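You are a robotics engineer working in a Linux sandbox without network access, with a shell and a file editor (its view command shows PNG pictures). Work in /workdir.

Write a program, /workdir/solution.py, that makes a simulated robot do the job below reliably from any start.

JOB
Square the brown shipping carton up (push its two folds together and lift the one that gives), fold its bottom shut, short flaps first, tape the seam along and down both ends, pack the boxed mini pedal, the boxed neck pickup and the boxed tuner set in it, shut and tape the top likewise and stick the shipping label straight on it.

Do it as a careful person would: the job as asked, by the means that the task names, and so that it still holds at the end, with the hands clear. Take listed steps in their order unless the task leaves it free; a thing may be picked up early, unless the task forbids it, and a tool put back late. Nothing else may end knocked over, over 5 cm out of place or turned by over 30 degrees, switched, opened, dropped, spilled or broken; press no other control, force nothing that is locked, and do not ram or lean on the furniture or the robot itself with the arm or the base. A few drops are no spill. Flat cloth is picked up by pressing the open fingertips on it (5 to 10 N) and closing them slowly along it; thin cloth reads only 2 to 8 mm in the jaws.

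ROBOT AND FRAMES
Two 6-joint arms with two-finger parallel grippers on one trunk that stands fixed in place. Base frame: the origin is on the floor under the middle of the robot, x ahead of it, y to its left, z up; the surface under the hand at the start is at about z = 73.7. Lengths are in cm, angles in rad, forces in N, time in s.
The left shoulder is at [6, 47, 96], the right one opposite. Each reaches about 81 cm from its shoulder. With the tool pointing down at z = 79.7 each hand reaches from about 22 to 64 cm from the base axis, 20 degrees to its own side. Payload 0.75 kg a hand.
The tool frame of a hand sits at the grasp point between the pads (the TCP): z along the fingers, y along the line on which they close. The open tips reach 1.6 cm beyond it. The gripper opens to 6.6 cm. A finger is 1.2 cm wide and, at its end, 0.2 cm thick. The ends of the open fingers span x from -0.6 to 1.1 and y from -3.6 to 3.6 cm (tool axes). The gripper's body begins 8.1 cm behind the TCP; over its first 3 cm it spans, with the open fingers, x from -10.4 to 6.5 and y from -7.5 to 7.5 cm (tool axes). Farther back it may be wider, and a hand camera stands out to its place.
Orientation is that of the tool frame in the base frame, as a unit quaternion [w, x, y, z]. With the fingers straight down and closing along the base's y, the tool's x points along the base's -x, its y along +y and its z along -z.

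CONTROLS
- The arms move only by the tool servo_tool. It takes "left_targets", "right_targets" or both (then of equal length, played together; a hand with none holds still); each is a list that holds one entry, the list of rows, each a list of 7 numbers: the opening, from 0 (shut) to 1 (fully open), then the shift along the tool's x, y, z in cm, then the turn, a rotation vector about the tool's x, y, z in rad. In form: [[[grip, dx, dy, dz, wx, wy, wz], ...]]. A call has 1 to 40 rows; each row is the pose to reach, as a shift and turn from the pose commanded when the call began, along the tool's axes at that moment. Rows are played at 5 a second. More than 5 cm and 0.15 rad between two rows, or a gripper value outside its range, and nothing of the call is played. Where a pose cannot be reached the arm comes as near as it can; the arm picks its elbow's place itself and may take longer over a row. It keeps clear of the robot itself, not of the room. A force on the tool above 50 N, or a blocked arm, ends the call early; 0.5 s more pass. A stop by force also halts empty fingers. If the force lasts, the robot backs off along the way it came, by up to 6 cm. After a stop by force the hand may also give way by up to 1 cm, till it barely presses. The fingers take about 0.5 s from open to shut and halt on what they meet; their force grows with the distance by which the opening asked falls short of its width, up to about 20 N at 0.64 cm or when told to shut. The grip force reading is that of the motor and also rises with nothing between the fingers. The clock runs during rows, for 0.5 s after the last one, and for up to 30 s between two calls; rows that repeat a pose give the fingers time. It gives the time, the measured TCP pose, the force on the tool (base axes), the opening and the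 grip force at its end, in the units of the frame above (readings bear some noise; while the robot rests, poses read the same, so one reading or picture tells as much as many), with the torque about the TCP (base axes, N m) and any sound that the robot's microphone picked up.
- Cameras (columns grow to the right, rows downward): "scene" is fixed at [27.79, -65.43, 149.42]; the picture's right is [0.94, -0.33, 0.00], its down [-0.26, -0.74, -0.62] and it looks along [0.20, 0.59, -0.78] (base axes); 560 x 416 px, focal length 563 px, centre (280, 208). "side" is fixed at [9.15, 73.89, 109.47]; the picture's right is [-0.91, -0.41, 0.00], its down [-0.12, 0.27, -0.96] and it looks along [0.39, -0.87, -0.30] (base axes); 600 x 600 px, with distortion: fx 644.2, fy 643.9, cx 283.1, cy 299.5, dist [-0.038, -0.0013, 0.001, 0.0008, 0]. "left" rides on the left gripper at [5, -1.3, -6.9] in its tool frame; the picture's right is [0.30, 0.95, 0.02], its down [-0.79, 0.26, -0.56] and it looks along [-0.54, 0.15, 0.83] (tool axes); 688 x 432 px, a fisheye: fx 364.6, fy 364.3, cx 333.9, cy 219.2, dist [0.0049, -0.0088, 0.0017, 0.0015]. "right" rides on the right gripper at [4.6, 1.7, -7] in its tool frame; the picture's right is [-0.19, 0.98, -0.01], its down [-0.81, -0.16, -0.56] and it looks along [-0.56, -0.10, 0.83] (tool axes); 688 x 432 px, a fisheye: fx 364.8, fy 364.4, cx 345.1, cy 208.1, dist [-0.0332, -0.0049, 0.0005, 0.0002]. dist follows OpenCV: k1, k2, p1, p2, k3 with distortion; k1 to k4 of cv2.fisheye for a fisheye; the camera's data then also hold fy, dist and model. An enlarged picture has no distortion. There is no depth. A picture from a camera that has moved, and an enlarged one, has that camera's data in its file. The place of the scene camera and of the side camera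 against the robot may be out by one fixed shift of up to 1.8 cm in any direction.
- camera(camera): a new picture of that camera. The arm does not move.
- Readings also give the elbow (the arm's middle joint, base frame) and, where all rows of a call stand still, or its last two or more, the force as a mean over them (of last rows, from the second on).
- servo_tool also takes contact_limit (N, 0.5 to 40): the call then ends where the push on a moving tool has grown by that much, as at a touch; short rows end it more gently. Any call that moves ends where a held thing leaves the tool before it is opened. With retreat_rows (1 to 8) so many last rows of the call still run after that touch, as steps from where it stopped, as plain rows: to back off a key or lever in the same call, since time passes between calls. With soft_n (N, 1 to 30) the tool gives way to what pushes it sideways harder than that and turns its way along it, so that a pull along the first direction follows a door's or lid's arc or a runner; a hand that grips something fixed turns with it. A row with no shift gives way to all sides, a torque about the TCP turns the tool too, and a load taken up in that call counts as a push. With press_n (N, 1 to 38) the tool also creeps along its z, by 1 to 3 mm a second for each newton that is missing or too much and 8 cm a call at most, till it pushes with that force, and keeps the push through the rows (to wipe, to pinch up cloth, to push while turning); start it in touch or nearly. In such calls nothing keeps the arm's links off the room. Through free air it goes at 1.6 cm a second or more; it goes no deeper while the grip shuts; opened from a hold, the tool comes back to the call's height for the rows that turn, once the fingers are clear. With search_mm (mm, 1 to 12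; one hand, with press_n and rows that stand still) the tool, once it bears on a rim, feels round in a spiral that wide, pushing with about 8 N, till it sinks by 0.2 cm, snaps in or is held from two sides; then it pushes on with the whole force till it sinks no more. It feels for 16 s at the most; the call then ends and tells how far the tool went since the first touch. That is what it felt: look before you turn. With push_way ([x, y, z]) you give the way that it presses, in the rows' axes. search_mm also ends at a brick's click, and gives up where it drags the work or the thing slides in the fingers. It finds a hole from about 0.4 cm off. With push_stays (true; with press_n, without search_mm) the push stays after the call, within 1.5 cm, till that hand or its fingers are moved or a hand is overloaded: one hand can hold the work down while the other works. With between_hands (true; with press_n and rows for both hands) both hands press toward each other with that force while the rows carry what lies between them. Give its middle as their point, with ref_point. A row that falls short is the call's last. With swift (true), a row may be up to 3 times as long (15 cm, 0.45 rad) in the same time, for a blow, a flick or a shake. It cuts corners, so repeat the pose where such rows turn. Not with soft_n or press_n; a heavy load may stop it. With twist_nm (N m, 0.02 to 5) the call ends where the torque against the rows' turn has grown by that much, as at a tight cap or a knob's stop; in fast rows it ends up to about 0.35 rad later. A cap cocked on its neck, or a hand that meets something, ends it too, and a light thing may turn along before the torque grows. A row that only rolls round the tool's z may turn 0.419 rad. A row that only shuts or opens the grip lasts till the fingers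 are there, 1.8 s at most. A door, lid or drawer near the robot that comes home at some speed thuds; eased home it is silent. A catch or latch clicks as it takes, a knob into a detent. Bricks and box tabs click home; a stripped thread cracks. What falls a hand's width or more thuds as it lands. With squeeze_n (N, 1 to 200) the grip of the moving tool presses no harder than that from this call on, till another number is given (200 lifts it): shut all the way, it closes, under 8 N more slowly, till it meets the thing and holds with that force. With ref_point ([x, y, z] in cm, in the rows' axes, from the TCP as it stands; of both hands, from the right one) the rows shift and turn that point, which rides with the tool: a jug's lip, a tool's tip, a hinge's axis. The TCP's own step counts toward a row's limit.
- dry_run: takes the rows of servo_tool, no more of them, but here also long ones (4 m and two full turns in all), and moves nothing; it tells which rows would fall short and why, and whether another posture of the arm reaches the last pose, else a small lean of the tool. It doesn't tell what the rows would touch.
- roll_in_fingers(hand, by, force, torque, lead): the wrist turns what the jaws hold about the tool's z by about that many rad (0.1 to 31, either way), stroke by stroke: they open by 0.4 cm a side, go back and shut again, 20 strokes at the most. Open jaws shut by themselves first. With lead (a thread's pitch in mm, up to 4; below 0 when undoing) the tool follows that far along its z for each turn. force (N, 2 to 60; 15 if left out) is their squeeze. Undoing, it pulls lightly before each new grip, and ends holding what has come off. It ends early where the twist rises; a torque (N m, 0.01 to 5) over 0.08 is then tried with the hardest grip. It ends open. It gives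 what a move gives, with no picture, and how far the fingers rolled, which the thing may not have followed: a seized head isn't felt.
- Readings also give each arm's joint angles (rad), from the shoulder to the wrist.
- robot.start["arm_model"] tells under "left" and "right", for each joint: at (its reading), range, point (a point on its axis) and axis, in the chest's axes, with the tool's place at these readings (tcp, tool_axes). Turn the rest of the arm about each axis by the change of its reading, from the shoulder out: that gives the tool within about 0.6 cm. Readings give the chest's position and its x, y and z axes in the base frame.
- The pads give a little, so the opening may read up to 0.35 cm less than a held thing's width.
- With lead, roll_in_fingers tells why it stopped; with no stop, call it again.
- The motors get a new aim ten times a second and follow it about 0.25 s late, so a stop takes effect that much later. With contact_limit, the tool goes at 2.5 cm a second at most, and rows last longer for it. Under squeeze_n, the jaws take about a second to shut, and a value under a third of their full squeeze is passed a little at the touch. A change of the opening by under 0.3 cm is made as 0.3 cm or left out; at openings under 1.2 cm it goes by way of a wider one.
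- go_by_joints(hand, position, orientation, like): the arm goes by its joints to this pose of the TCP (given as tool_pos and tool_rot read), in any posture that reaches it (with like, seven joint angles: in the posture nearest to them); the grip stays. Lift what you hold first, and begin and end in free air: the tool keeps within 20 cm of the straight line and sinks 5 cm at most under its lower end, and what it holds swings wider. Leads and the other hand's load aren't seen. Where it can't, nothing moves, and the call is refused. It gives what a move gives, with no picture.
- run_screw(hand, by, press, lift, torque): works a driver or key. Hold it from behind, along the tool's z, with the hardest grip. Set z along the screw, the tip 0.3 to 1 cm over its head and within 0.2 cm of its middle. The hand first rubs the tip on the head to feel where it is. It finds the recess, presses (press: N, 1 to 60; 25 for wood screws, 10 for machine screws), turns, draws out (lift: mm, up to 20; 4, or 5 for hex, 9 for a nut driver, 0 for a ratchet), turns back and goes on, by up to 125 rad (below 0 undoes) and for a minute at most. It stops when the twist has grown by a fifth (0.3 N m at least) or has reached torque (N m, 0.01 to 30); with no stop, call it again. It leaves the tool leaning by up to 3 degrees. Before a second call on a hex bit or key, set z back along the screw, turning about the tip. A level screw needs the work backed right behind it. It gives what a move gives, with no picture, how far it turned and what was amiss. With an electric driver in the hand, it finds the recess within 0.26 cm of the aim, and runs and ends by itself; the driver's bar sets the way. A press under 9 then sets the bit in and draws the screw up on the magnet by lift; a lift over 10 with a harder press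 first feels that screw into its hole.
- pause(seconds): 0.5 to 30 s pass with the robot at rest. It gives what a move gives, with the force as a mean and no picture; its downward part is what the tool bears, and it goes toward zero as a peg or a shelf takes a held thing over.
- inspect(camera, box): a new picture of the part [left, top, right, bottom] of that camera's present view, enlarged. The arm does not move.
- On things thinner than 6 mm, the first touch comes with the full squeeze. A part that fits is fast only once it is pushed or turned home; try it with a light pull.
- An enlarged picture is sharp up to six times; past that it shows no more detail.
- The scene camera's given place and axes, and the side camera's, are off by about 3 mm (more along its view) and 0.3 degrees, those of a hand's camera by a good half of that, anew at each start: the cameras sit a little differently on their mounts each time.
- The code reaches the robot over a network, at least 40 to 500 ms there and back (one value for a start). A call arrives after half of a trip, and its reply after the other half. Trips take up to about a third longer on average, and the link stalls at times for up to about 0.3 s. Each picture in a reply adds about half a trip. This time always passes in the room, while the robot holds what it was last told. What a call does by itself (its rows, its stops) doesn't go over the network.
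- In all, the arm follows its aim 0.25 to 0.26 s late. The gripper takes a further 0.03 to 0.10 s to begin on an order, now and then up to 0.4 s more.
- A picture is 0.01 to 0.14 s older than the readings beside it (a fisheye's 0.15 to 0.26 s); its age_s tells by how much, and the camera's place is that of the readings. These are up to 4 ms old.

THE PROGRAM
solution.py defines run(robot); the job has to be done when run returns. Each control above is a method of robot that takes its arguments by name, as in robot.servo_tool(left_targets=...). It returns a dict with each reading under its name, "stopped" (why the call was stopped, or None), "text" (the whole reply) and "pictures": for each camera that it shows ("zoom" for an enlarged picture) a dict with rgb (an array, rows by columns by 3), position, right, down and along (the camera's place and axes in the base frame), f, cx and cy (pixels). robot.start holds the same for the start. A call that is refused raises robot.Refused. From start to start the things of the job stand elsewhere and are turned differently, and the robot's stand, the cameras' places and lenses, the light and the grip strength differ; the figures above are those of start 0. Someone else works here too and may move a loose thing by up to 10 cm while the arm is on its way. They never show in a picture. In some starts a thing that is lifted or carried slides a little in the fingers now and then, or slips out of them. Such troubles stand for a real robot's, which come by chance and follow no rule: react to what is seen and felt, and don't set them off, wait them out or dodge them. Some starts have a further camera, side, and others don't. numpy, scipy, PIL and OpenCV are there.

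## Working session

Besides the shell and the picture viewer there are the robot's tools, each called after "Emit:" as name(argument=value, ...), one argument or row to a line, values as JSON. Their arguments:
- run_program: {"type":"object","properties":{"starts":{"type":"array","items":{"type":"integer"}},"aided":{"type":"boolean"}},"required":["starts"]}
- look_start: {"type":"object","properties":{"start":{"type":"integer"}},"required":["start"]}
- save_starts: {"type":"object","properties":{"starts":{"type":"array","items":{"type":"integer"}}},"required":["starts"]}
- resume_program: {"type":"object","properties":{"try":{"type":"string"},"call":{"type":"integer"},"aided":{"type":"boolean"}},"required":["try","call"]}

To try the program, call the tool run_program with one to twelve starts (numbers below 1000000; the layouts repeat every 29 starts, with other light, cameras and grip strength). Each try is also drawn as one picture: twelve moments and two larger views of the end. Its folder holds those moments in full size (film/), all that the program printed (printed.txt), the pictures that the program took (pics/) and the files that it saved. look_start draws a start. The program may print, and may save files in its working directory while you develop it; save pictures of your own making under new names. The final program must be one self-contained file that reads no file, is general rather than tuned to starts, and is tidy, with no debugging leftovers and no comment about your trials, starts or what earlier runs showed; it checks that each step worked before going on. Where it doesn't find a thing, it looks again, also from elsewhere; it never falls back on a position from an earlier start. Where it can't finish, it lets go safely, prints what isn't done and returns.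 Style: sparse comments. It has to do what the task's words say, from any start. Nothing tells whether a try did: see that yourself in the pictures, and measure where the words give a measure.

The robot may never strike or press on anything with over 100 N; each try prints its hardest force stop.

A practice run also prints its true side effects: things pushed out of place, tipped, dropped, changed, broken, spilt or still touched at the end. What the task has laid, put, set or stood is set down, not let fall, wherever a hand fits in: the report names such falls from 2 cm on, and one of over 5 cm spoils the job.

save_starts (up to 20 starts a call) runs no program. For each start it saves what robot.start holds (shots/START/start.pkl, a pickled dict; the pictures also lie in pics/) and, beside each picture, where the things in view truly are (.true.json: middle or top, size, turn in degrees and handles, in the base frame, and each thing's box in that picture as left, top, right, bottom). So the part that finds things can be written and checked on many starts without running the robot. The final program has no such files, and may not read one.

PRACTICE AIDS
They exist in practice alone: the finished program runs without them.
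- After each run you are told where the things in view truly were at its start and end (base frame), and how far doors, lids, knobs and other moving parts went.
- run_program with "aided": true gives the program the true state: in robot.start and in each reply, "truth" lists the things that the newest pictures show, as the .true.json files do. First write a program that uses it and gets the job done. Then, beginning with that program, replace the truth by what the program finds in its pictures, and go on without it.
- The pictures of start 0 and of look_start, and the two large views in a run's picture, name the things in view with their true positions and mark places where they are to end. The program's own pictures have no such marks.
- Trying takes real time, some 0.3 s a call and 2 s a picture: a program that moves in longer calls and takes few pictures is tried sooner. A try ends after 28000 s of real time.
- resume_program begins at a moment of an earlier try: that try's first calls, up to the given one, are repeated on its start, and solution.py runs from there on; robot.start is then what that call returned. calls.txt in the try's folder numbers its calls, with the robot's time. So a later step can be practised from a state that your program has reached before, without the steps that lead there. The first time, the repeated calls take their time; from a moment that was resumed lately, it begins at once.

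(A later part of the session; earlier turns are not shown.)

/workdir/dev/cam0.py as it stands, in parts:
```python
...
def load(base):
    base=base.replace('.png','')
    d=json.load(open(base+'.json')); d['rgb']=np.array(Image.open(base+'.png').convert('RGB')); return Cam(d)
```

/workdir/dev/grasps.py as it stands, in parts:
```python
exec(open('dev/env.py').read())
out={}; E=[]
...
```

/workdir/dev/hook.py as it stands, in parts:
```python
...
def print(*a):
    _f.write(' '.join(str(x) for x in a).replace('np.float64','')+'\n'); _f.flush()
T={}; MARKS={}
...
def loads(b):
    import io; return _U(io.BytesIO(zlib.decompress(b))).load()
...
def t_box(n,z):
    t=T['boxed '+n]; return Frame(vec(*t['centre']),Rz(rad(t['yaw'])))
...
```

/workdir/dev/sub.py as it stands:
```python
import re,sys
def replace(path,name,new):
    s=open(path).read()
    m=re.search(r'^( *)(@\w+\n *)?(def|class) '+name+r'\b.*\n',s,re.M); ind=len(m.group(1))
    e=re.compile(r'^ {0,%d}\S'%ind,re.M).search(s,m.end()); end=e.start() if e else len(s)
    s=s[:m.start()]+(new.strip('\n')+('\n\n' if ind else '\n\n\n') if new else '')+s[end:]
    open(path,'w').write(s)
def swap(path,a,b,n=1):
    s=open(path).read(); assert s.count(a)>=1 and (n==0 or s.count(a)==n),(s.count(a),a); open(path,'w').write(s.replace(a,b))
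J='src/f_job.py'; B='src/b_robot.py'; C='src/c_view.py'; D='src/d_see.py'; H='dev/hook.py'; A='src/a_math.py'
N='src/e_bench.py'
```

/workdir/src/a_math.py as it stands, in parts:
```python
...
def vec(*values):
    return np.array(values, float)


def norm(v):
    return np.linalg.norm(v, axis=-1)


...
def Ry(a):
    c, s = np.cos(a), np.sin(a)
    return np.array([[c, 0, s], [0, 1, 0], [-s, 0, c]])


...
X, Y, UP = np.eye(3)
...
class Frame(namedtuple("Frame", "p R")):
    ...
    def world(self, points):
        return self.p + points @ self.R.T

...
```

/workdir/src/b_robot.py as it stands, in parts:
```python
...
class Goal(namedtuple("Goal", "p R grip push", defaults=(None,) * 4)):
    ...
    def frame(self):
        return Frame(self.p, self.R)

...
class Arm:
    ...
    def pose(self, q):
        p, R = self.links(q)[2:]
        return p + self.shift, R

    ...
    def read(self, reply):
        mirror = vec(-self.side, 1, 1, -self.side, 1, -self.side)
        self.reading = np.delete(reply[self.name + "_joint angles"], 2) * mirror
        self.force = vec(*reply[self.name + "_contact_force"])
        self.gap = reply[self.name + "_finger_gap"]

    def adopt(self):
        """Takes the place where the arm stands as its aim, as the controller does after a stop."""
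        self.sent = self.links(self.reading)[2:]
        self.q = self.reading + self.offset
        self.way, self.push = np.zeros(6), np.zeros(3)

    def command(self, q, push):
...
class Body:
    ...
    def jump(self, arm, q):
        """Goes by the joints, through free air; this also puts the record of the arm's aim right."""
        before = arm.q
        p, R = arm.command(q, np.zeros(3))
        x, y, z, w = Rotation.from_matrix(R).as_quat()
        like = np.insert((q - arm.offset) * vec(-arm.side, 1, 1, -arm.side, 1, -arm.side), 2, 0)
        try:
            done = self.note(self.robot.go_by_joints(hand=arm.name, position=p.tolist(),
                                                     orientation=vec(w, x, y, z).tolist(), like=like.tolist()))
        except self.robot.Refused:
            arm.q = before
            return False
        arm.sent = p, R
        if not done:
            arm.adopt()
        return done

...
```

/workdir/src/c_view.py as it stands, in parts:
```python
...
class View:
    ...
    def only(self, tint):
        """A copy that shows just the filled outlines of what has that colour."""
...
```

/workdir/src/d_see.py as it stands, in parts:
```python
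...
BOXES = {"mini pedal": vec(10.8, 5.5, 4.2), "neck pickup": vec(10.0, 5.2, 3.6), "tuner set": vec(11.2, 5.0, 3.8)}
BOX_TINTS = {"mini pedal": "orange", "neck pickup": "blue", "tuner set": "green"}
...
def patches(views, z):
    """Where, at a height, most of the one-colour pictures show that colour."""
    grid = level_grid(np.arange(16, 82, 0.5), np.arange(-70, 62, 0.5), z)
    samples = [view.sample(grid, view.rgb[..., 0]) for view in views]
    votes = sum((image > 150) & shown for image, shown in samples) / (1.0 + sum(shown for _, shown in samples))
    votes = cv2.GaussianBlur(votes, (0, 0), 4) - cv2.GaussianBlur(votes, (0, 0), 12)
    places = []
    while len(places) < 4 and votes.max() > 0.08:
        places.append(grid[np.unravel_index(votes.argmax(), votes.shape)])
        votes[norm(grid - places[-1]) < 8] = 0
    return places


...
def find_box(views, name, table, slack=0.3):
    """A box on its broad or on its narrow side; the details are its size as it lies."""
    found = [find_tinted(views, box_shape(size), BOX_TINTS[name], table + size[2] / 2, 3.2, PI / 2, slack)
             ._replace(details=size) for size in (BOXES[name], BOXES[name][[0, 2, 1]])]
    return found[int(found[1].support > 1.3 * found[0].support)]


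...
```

```bash
cd /workdir && python3 - <<'E'
exec(open('dev/sub.py').read())
swap(D,'''    """Where, at a height, most of the one-colour pictures show that colour."""''','''    """Where, at a height and within the arm's reach, most of its one-colour pictures show that colour."""''')
swap(D,'''    places = []
    while len(places) < 4''','''    votes[norm(grid - views[0].arm.shoulder) > 80] = 0
    places = []
    while len(places) < 4''')
swap(B,'''        self.way, self.push = np.zeros(6), np.zeros(3)
''','''        self.way, self.push, self.unsure = np.zeros(6), np.zeros(3), True
''')
swap(B,'''        arm.sent = p, R
        if not done:''','''        arm.sent, arm.unsure = (p, R), False
        if not done:''')
E
cat > dev/t.py <<'E'
exec(open('dev/env.py').read())
import time
def allviews(f):
    f=open(f,'rb')
    while True:
        try: n,b=pickle.load(f)
        except EOFError: return
        v,t=loads(b); yield n,v,t
part=int(sys.argv[1]); out=[]
for f in sorted(glob.glob('runs/1[4-7]*/views.pkl'))[part::2]:
    for n,v,t in allviews(f):
        if not v.arm or v.arm.name!='left' or v.arm.white is None or v.gap<6: continue
        T.clear(); T.update(t)
        tool=Frame(*v.arm.pose(v.reading+v.arm.offset)); target=tool.world(vec(4.8,0,-7)+28*Ry(-0.35)@UP)
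        for name in BOXES:
            if 'boxed '+name not in T: continue
            b=t_box(name,0)
            if norm(b.p-target)<2.5 and b.p[2]<78.5:
                if v.rgb.ndim<3: v.rgb=cv2.imdecode(v.rgb,1)
                v.maps={}
                table=b.p[2]-BOXES[name][2]/2
                P=patches([v.only(BOX_TINTS[name])],b.p[2]); d=[norm(p-b.p) for p in P]
                s=find_box([v],name,table)
                print(f[5:-10],n,name[:4],len(P),int(np.argmin(d)) if d else -1,round(min(d+[99]),1),'sup',round(s.support,2),'err',round(norm((s.frame.p-b.p)[:2]),1) if s.frame else 99,flush=True)
E
(timeout 550 python3 dev/t.py 0 > /tmp/a0.txt 2>&1 & timeout 550 python3 dev/t.py 1 > /tmp/a1.txt 2>&1; wait); cat /tmp/a0.txt /tmp/a1.txt | wc -l; cat /tmp/a0.txt /tmp/a1.txt | awk '$5>1 || $6>2.5 || $8<0.4 || $10>0.8'
```

```text
147
140_start30 29 tune 1 0 1.6 sup 0.35 err 0.4
140_start30 356 tune 2 0 2.0 sup 0.39 err 0.5
140_start33 81 tune 1 0 1.7 sup 0.34 err 0.3
140_start33 387 mini 1 0 1.0 sup 0.31 err 0.7
140_start35 44 neck 2 0 1.8 sup 0.38 err 0.2
140_start35 308 neck 1 0 1.3 sup 0.38 err 0.3
140_start35 374 tune 1 0 0.9 sup 0.39 err 0.3
140_start40 29 neck 2 0 1.9 sup 0.35 err 0.3
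140_start40 59 mini 1 0 2.1 sup 0.39 err 0.3
140_start40 431 tune 2 0 1.9 sup 0.35 err 0.4
140_start48 44 neck 4 1 0.7 sup 0.37 err 0.2
140_start48 290 neck 4 2 0.9 sup 0.35 err 0.3
140_start48 409 tune 2 0 1.2 sup 0.35 err 0.3
146_start60 363 tune 2 0 1.0 sup 0.38 err 0.1
146_start65 29 neck 4 2 1.0 sup 0.47 err 0.3
146_start65 293 neck 4 2 1.5 sup 0.41 err 0.4
146_start68 29 neck 1 0 2.6 sup 0.38 err 0.4
146_start73 293 neck 2 1 2.0 sup 0.35 err 0.2
146_start73 359 tune 2 1 1.3 sup 0.35 err 0.1
151_start50 278 neck 3 1 0.8 sup 0.38 err 0.3
151_start50 306 mini 3 2 1.2 sup 0.42 err 0.3
151_start54 278 neck 2 0 1.9 sup 0.35 err 0.5
151_start56 386 tune 2 0 1.8 sup 0.37 err 0.4
140_start34 29 tune 1 0 1.4 sup 0.36 err 0.1
140_start34 439 tune 2 0 1.6 sup 0.37 err 0.1
140_start38 29 tune 1 0 1.7 sup 0.38 err 0.2
140_start38 299 mini 4 1 1.9 sup 0.39 err 0.0
140_start46 29 mini 1 0 1.8 sup 0.37 err 0.2
140_start46 380 mini 4 2 1.9 sup 0.37 err 0.2
140_start46 418 tune 1 0 1.4 sup 0.39 err 0.2
140_start75 29 mini 1 0 1.6 sup 0.38 err 0.2
140_start75 355 mini 2 0 1.5 sup 0.35 err 0.2
146_start58 29 tune 1 0 1.7 sup 0.37 err 0.4
146_start58 44 neck 1 0 1.9 sup 0.36 err 0.4
146_start58 293 neck 3 1 1.6 sup 0.36 err 0.3
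146_start61 377 tune 2 0 1.9 sup 0.39 err 0.2
146_start70 346 tune 1 0 1.0 sup 0.37 err 0.3
146_start72 29 neck 2 1 1.5 sup 0.37 err 0.2
146_start72 44 tune 1 0 1.2 sup 0.37 err 0.2
146_start72 294 neck 4 2 0.9 sup 0.46 err 0.2
151_start53 29 tune 2 0 2.6 sup 0.36 err 0.2
151_start55 59 neck 2 0 2.0 sup 0.36 err 0.1
151_start57 29 neck 4 2 1.2 sup 0.57 err 0.1
151_start57 330 mini 2 0 3.0 sup 0.54 err 0.1
171_start249 379 tune 1 0 1.6 sup 0.37 err 0.2
```

```bash
cd /workdir && grep 231 /tmp/a0.txt /tmp/a1.txt; grep -h -E "see gun|see label|^ *gun |^ *label " runs/1[4-7]*/out.txt | head -40; grep -n "see_gun\|see_label" dev/hook.py
```

```text
/tmp/a0.txt:171_start231 29 neck 3 1 0.8 sup 0.52 err 0.1
/tmp/a0.txt:171_start231 44 mini 1 0 1.2 sup 0.62 err 0.2
 see gun 145 [0.46, 0.46] [0.  0.5 0.2] 0.6
 see gun 434 [0.48, 0.26] [0.  0.4 0.2] 0.9
 see label 517 [0.5] [ 0.1  0.4 -0. ] -0.0
label [ 0.14  3.96 10.42] -0.8
 see gun 162 [0.43, 0.29] [-0.3  0.  -0. ] -0.0
 see gun 253 [0.44, 0.4] [-0.4 -0.   0.1] 0.4
 see gun 344 [0.43, 0.42] [-0.3  0.  -0.1] 0.0
 see gun 364 [0.45, 0.44] [-0.4  0.1  0. ] 0.3
 see gun 218 [0.46, 0.3] [ 0.   0.2 -0.2] 0.3
 see gun 544 [0.43, 0.43] [-0.   0.3 -0.1] 0.6
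 see label 626 [0.38] [-0.1  0.1 -0.5] 1.1
label [ 0.1   4.11 10.8 ] -0.9
 see gun 187 [0.33, 0.21] [ 0.1  0.2 -0. ] 0.5
 see gun 246 [0.32, 0.25] [ 0.1  0.2 -0. ] 0.4
 see gun 517 [0.41, 0.4] [0.  0.2 0. ] 0.1
 see label 601 [0.55] [-0.  -0.1 -0.3] 0.3
label [ 0.25  3.84 10.61] -0.2
 see gun 181 [0.43, 0.43] [-0.  -0.2 -0.1] 0.6
 see gun 454 [0.44, 0.44] [-0.1 -0.3 -0. ] 0.3
 see label 538 [0.45] [ 0.  -0.4 -0.2] 0.3
label [ 0.02  3.98 10.65] -1.4
 see gun 145 [0.44, 0.44] [ 0.3 -0.2  0. ] 0.7
 see gun 424 [0.43, 0.29] [ 0.3 -0.1  0.1] 1.1
 see label 506 [0.56] [ 0. -0.  0.] 0.5
label [ 0.15  4.13 10.59] -1.5
 see gun 174 [0.39, 0.18] [ 0.  -0.2 -0.2] 0.2
 see gun 233 [0.41, 0.18] [ 0.  -0.2 -0.2] 0.3
 see gun 509 [0.4, 0.4] [ 0.1 -0.1 -0.2] -0.1
 see label 593 [0.51] [ 0.2 -0.2 -0.1] -0.6
label [ 0.23  3.98 10.76] -0.2
 see gun 225 [0.42, 0.42] [ 0.4 -0.1  0.1] 0.9
 see gun 505 [0.4, 0.39] [ 0.3 -0.   0.2] 1.0
 see label 589 [0.49] [ 0.1  0.1 -0.2] -0.1
label [ 0.17  4.28 10.65] -2.1
 see gun 163 [0.42, 0.42] [-0.2 -0.  -0.1] 0.2
 see gun 488 [0.42, 0.42] [-0.3  0.  -0. ] 0.6
 see label 571 [0.51] [-0.4 -0.  -0.1] 0.0
label [ 0.01  4.18 10.68] -1.9
 see gun 200 [0.42, 0.42] [0.6 0.1 0.1] 1.3
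 see gun 480 [0.41, 0.4] [0.6 0.1 0.1] 1.3
120:@after(Bench,'see_gun')
122:@after(Bench,'see_label')
```

```bash
cd /workdir && sed -n 1,330p src/f_job.py
```

```text
# ---------------------------------------------------------------- the job

HANGING = Rz(-PI / 2) @ Ry(PI / 2 + 0.17)  # canted, so that a push on the roller keeps the handle against the hand
CARRIED = vec(50, -34, 31, -1.9, PI / 2)
JAWS = 6.6
PACKING_GRASP = (0.43, 0, -0.5)
ANY_GRASP = sorted(product(np.arange(0, 0.71, 0.1), (0, -0.2, 0.2), (-0.5, -2, 1.5, -3.3, 3)),
                   key=lambda grasp: np.abs(grasp) @ (1, 4, 0.25))


def hinged(hinge, degrees, radius, lift):
    """A point over a flap that is folded inward from upright: its distance from the middle, and its height."""
    a = rad(degrees)
    return vec(hinge - radius * np.sin(a) + lift * np.cos(a), radius * np.cos(a) + lift * np.sin(a))


class Job(Bench):
    HOME, PACKING, SHELF, TAPING_YAW = vec(41, -6), vec(38, -3), vec(42, 24), -0.42

    def __init__(self, robot):
        super().__init__(robot)
        self.floor, self.held_gun, self.trim, self.nip_angle = {}, None, np.zeros(3), 0.0

    def steps(self):
        return [("finding the things", self.survey), ("making room", self.clear_bench),
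                ("squaring the carton up", self.square_up), ("folding the bottom shut", self.fold_shut),
                ("taping the bottom", self.seal), ("turning the carton over", self.turn_over),
                ("packing the three boxes", self.pack), ("folding the top shut", self.fold_shut),
                ("taping the top", self.seal), ("sticking the label on", self.stick_label)]

    def achieve(self, action, check=None, tries=3):
        """Repeats an action till it runs through, or, given a check, till that shows it has worked."""
        reason = "it did not come out right"
        for _ in range(tries):
            try:
                action()
                if not check:
                    return
            except Failed as trouble:
                reason = str(trouble)
                print("Setback:", reason)
                self.withdraw()
            if check and check():
                return
        raise Failed(reason)

    def withdraw(self):
        """Backs both hands off the work and puts back what they still hold."""
        for arm in self.arms:
            if arm.gap < 1:
                arm.unload()
        self.move({arm: Goal(arm.aim.p - 3 * arm.aim.R[:, 2] + UP, push=NO_PUSH) for arm in self.arms}, 6.0)
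        if self.left.origin:
            self.set_down(self.left.origin)
        if self.right.origin:
            self.put_gun_back()

    def let_go(self, arm, rise, grip=1.0):
        arm.unload()
        self.move({arm: Goal(grip=grip, push=NO_PUSH)}, hold=2)
        self.move({arm: Goal(arm.aim.p + rise * UP)}, 10.0)

    def rest(self):
        self.travel(self.both(self.aside))

    def feel(self, goals, depth=2.0):
        """Lowers the fingertips from their goals till they touch; gives the height that each arm reads there."""
        heights, lags = {}, {arm: [] for arm in goals}
        for step in np.arange(0, depth, 0.2):
            moving = [arm for arm in goals if arm not in heights]
            self.move({arm: goals[arm]._replace(p=goals[arm].p - step * UP) for arm in moving}, 3.0)
            for arm in moving:
                lags[arm].append(arm.lag[2])
                if arm.lag[2] < min(max(lags[arm][-4:]) - 0.3, -0.25):
                    heights[arm] = arm.tip[2]
            if len(heights) == len(goals):
                return {arm: heights[arm] for arm in goals}
        raise Failed("the fingers felt nothing")

    # ------------------------------------------------------------ the three boxes

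    def box_grasp(self, name, packing, frame=None):
        """The first grasp across a box, by tilt, sideways lean and place along it, that the left hand has room for."""
        frame, size = frame or self.boxes[name], self.sizes[name]
        blocks = [(self.spot(self.label.at(3.2, 0, 0), self.label.yaw), FEEDER),
                  (self.spot(self.label.p, self.label.yaw), LABEL + FEEDER * UP)]
        blocks += [(self.spot(box.p, box.yaw), self.sizes[other] - 1.3)
                   for other, box in self.boxes.items() if other != name]
        if self.posture:
            blocks.append((self.carton, vec(2 * END, 2 * SIDE, WALL + FLAP)))
        elif packing:
            blocks.append((self.spot(self.PACKING), vec(2 * SIDE, 2 * END, WALL + FLAP) + 2))

        def ease(goal):
            room = min(hand_room(goal, blocks), hand_room(self.left.as_read(goal), [TRUNK]))
            return min(self.left.ease(goal, 9), 0.1 * room - 0.03)

        for tilt, sideways, along in [PACKING_GRASP] if packing else ANY_GRASP:
            tip, tool = vec(along, 0, size[2] / 2 - 2.4), Rx(sideways) @ pointing(0, tilt)
            goal = max((tip_at(frame.p + R @ tip, R @ tool, 1.0) for R in (frame.R, frame.R @ Rz(PI))), key=ease)
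            if ease(goal) > (0.06 if packing and not self.posture else 0.02):
                return goal

    def take_box(self, name, packing):
        """Lifts a box; gives its frame in the tool's axes."""
        arm, size = self.left, self.sizes[name]
        shape, goal = box_shape(size), self.box_grasp(name, packing)
        if not goal:
            raise Failed(f"the {name} is out of reach")
        frame = self.confirm(name, arm, goal.shifted(5 * UP), shape, self.boxes[name])
        frame, trim = self.spot(frame.p, frame.yaw, size[2] / 2), arm.lag
        goal = Goal(*frame.then(self.boxes[name].relative(goal.frame))).shifted(trim)
        self.move({arm: goal.shifted(1.4 * UP)}, 6.0)
        if arm.lag[2] < trim[2] - 0.5:
            raise Failed(f"a finger landed on the {name}")
        if not self.move({arm: goal}, 6.0) and norm(goal.p - trim - arm.now.p) > 0.7:
            raise Failed(f"the fingers did not get down beside the {name}")
        self.move({arm: Goal(grip=0.0)}, hold=4, squeeze_n=14)
        if abs(arm.gap - size[1]) > 0.7:
            self.let_go(arm, 5)
            raise Failed(f"the fingers missed the {name}")
        up = unit(UP @ arm.now.R * (1, 0, 1))
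        held = Frame(arm.now.frame.local(frame.p) * (1, 0, 1), np.c_[np.cross(Y, up), Y, up])
        arm.weight, arm.load, arm.origin = 1.5, held.world(shape.lines[:, 0]), goal
        self.move({arm: goal.shifted(7 * UP)}, 8.0, hold=2)
        return self.see_held(name, arm, [self.look(arm)], shape, held, 0.02)

    @staticmethod
    def holding(frame, held, push=NO_PUSH):
        """The goal that brings a held thing to a frame."""
        R = frame.R @ held.R.T
        return Goal(frame.p - R @ held.p, R, None, push)

    def set_down(self, goal):
        self.travel({self.left: goal.shifted(2.5 * UP)})
        self.move({self.left: goal}, 4.0)
        self.let_go(self.left, 6)

    def needed_room(self):
        """Points of the bench that the carton and the hands are going to pass over."""
        turning = [self.spot(self.HOME, a).at(r, 0, 0) for a in np.arange(0, 2 * PI, 0.1) for r in (5, 10, 14, 17.5)]
        room = [turning, self.spot(self.PACKING).world(outline(-SIDE - 1, SIDE + 1, -END, END + 1))]
        if not self.posture:
            board = level_grid(np.linspace(-14, 14, 15), np.linspace(-29, 12, 15), 0.0).reshape(-1, 3)
            swept, place = np.r_[board, outline(-2.5, 2.5, 12, 16.5)], self.opening_place()
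            room += [self.between(self.carton, place, u).world(swept) for u in (0.5, 0.75, 1)]
        return np.concatenate(room)

    def in_the_way(self, name):
        room = gaps_to(self.boxes[name], self.sizes[name], self.needed_room()).min()
        return room < 0.7 or (not self.box_grasp(name, True) and self.box_grasp(name, False))

    def clear_bench(self):
        for name in sorted(BOXES, key=lambda name: -self.boxes[name].p[0]):
            if self.in_the_way(name):
                self.achieve(lambda: self.park(name), tries=4)

    def neighbours(self, name):
        """Points of the things that a box must not be set on or pushed against."""
        points = [box_shape(self.sizes[other]).placed(self.boxes[other]).points() for other in BOXES if other != name]
        carton = outline(-END, END, -SIDE, SIDE) if self.posture else outline(-12, 12, -28, 11)
        return np.concatenate([self.label.world(FEEDER_OUTLINE), self.carton.world(carton), *points])

    def rake(self, name):
        """Presses the fingertips on a box that cannot be grasped, and slides it to where it can."""
        def press(frame, z, force=0.0):
            return tip_at(self.spot(frame.p, 0, size[2] + z).p, arm.upright(start.p), 0.0, -force * UP)

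        def cost(path):
            pushed = sum((gaps_to(frame, size, others) < 0.3).sum() for frame in path)
            return len(path) + pushed + 0.1 * norm(path[-1].p[:2] - self.SHELF)

        arm, start, size = self.left, self.boxes[name], self.sizes[name]
        others = np.concatenate([self.neighbours(name)] + 20 * [self.label.world(FEEDER_OUTLINE)])
        paths = [[Frame(start.p + d * Rz(heading) @ X, start.R) for d in range(2, reach, 2)]
                 for reach, heading in product((7, 11, 15, 19), np.arange(0, 2 * PI, 0.3))]
        for *_, before, end in sorted(paths, key=cost):
            if self.edge.local(end.p)[0] > 3 and all(self.box_grasp(name, False, frame) for frame in (before, end)):
                self.travel({arm: press(start, 2)})
                self.move({arm: [press(start, 0.4), press(start, 0.1, 5), press(end, 0.1, 5), press(end, 4)]}, 4.0)
                self.boxes[name] = end
                return

    def park(self, name):
        """Moves a box to a bare part of the bench from where it is easy to pack."""
        self.see_box(name)
        if not self.box_grasp(name, False):
            self.rake(name)
            self.see_box(name)
        size, taken = self.sizes[name], np.r_[self.needed_room(), self.neighbours(name)]

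        def cost(place):
            overhang = 1 - self.edge.local(place.world(rectangle(-0.5, 0.5, -0.5, 0.5) * size))[:, 0].min()
            gaps = [gaps_to(place, size, points).min(initial=9) for points in (taken, self.clutter)]
            crowding = 2.5 - gaps[0], 0.8 - gaps[1], overhang
            return np.clip(crowding, 0, 9) @ (10, 40, 10) + 0.05 * norm(place.p[:2] - self.SHELF)

        places = sorted((self.spot((x, y), yaw, size[2] / 2) for x in range(24, 64) for y in range(16, 50, 2)
                         for yaw in np.arange(-2.0, 1.2, 0.22)), key=cost)
        held = self.take_box(name, False)
        for place in places[:600]:
            goal = self.holding(place, held)
            if self.left.ease(goal, 6) > 0.03 and self.box_grasp(name, True, place):
                self.set_down(goal)
                self.boxes[name] = place
                return
        raise Failed(f"there is no room for the {name}")

    def stow(self, name, turn, route):
        """Takes a box into the carton; the route gives its middle's distance across the carton, and its height."""
        def at(y, z):
            return self.holding(Frame(self.carton.at(0, y, z), self.carton.R @ turn), held)

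        arm = self.left
        if name == "mini pedal":
            self.shove()
        if not self.box_grasp(name, True):
            self.park(name)
            self.see_box(name)
        held, shape = self.take_box(name, True), box_shape(self.sizes[name])
        if not self.carton_unmoved(self.right):
            raise Failed("the carton has moved")
        held = self.see_held(name, arm, self.glance({arm: at(*route[0])}), shape, held, 0.02)
        self.move({arm: [at(*step) for step in route[:3]]}, 8.0)
        self.move({arm: [at(*step).shifted(arm.lag) for step in route[3:]]}, 4.0)
        seated = arm.now.frame.then(find_held([self.look(arm)], shape, arm.now.frame, held, 0.02).frame)
        if self.carton.local(seated.p)[2] > route[-1][1] + 1:
            self.move({arm: [at(*step) for step in route[2::-1]]}, 8.0)
            raise Failed(f"the {name} did not go all the way in")
        arm.unload()
        room_to_settle = 1.3 * turn[2, 1] * self.carton.R @ turn @ Y
        loose = min(1.0, (self.sizes[name][1] + 1.4) / JAWS)
        self.move({arm: [Goal(grip=loose), Goal(arm.aim.p + room_to_settle)]}, 3.0, hold=3)
        self.move({arm: [Goal(arm.aim.p + 3 * self.carton.R @ turn @ UP), at(route[2][0], 23)]}, 8.0)

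    def see_packed(self, name, place):
        near, shape = self.carton.then(place), box_shape(self.sizes[name])
        for turn, tilt in ((0, 0.45), (0.5, 0.4), (-0.3, 0.5)):
            views = self.glance({self.left: gaze(near.p, self.carton.yaw + turn, tilt, 34)})
            sighting = best(track(views, shape, Frame(near.p + x * self.carton.R[:, 0], near.R)) for x in range(-4, 5))
            if sighting.support > 0.2:
                self.boxes[name] = sighting.frame
                return

    def ready_to_pack(self):
        self.see_carton((UPRIGHT, OPEN, self.carton.yaw))
        self.position(self.PACKING, -PI / 2, 2)

    def shove(self):
        """Pushes the first box up against the near wall, which the right hand backs from outside."""
        def inside(y, z, force=0.0):
            R = self.carton.R @ Rx(0.08 * y) @ pointing(0, 0.3)
            return tip_at(self.carton.at(0, y, z), R, 0.0, -force * self.carton.R[:, 1], PAD)

        def outside(x, gap, force=0.0):
            R = self.carton.R @ pointing(PI / 2, 0.72)
            return tip_at(self.carton.at(x, -SIDE - gap, 9.3), R, 1.0, force * self.carton.R[:, 1])

        left, right = self.arms
        pushing = ((-0.2, 2.8), (-1.0, 2.8), (-1.2, 2.8), (-3.7, 2.8, 2.5), (-2.4, 3.5))
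        backing = ((16, 2), (2, 2), (2, 0.5), (2, 0.3, 2.5), (2, 2), (16, 2))
        self.travel({left: inside(-0.2, 8), right: outside(16, 2)})
        self.move({left: [inside(*step) for step in pushing], right: [outside(*step) for step in backing]}, 6.0)
        self.move({left: inside(-2.4, 22)}, 10.0)
        self.ready_to_pack()

    def put_in(self, name, turn, *route):
        def packed():
            return gaps_to(self.carton, vec(LONG, SHORT), self.boxes[name].p) == 0

        def put():
            self.ready_to_pack()
            self.see_box(name)
            if not packed():
                self.stow(name, turn, route)
            self.see_packed(name, Frame(vec(0, *route[-1]), turn))

        self.achieve(put, packed, tries=5)

    def pack(self):
        """The boxes go in the middle, where they leave room to bend the short flaps down."""
        self.put_in("neck pickup", Rx(-0.4), (-4, 24), (-4, 15), (-4, 9), (-4.2, 6), (-4.2, 3.4))
        self.put_in("mini pedal", Rz(PI / 2), (1.5, 23), (1.5, 19), (2.7, 15), (2.7, 8),
                    (3.7, 7.5), (3.2, 7.5), (3.2, 2.4))
        self.put_in("tuner set", Rz(PI / 2), (1.5, 23), (1.5, 19), (2.3, 15), (2.3, 6.4))
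        self.see_carton((UPRIGHT, OPEN, -PI / 2))

    # ------------------------------------------------------------ squaring up

    def opening_place(self):
        """A place for the flat carton that is near the robot, where the arms push hardest."""
        others = np.concatenate([self.gun.world(GUN_OUTLINE), self.label.world(FEEDER_OUTLINE)])

        def cost(place):
            x, y = np.concatenate([self.between(self.carton, place, u).local(others) for u in (0.33, 0.66, 1)]).T[:2]
            fingers = np.minimum(4 - np.abs(x), 27 - np.abs(y + 8.5))
            board = np.minimum(15 - np.abs(x), 22 - np.abs(y + 8.5))
            return place.p[0] + 0.3 * place.p[1] + 15 * abs(place.yaw) + np.maximum(fingers, board).clip(0).sum()

        return min((self.spot((x, y), yaw) for x in range(36, 44, 2) for y in range(-12, 4)
                    for yaw in (-0.15, 0, 0.15)), key=cost)

    def drag(self, flat, target):
        """Presses both hands on the flat carton and slides it."""
        def press(u, z, force):
            places = self.both(lambda s: self.between(flat, target, u).at(0, 9 * s, z - 0.2 * s))
            return {arm: tip_at(p, arm.upright(p), 0.0, -force * UP) for arm, p in places.items()}

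        self.travel(press(0, 3, 0))
        self.follow([press(0, 1.2, 0)] + [press(u, 1.1, 5) for u in np.linspace(0, 1, 5)] + [press(1, 4, 0)], 6.0)
        self.carton = target

    def poke(self, arm, frame, y, z, force=(0, 0), tilt=0.3):
        """The goal for the edge of the shut fingertips, used like a chisel on a fold."""
        p, R = frame.at(0, y, z + self.floor[arm]), frame.R @ Rx(-arm.side * tilt)
        forward = np.clip((norm(p + 21.6 * R[:, 2] - arm.shoulder) - 56.5) / 13, 0, 0.4)
        return tip_at(p, R @ pointing(0, forward), 0.0, frame.R @ vec(0, *force), vec(0, -0.2 * arm.side, 1.6))

    def folds(self, frame, angle, force=0.0, slack=0.0):
        """Goals for both hands on the two folds of the carton when it has opened by an angle."""
        lean = np.interp(angle, [55, 93], [0.3, 0.76])
        y, z = -LONG / 2 - SHORT * np.cos(rad(angle)), BOARD + SHORT * np.sin(rad(angle))
        push = force * unit(vec(LONG / 2 - y, -z))
        return {self.left: self.poke(self.left, frame, LONG / 2 + slack, 0.3, (-push[0], 0), lean),
                self.right: self.poke(self.right, frame, y - slack, z, push, min(lean, 0.55))}

    def seat_on_folds(self, flat, nudge):
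        """Sets the fingertips level with the two creases; a little higher or lower, the carton stays flat."""
        def beside(z):
            return {self.left: self.poke(self.left, flat, 13.3, z), self.right: self.poke(self.right, flat, -30.3, z)}
```

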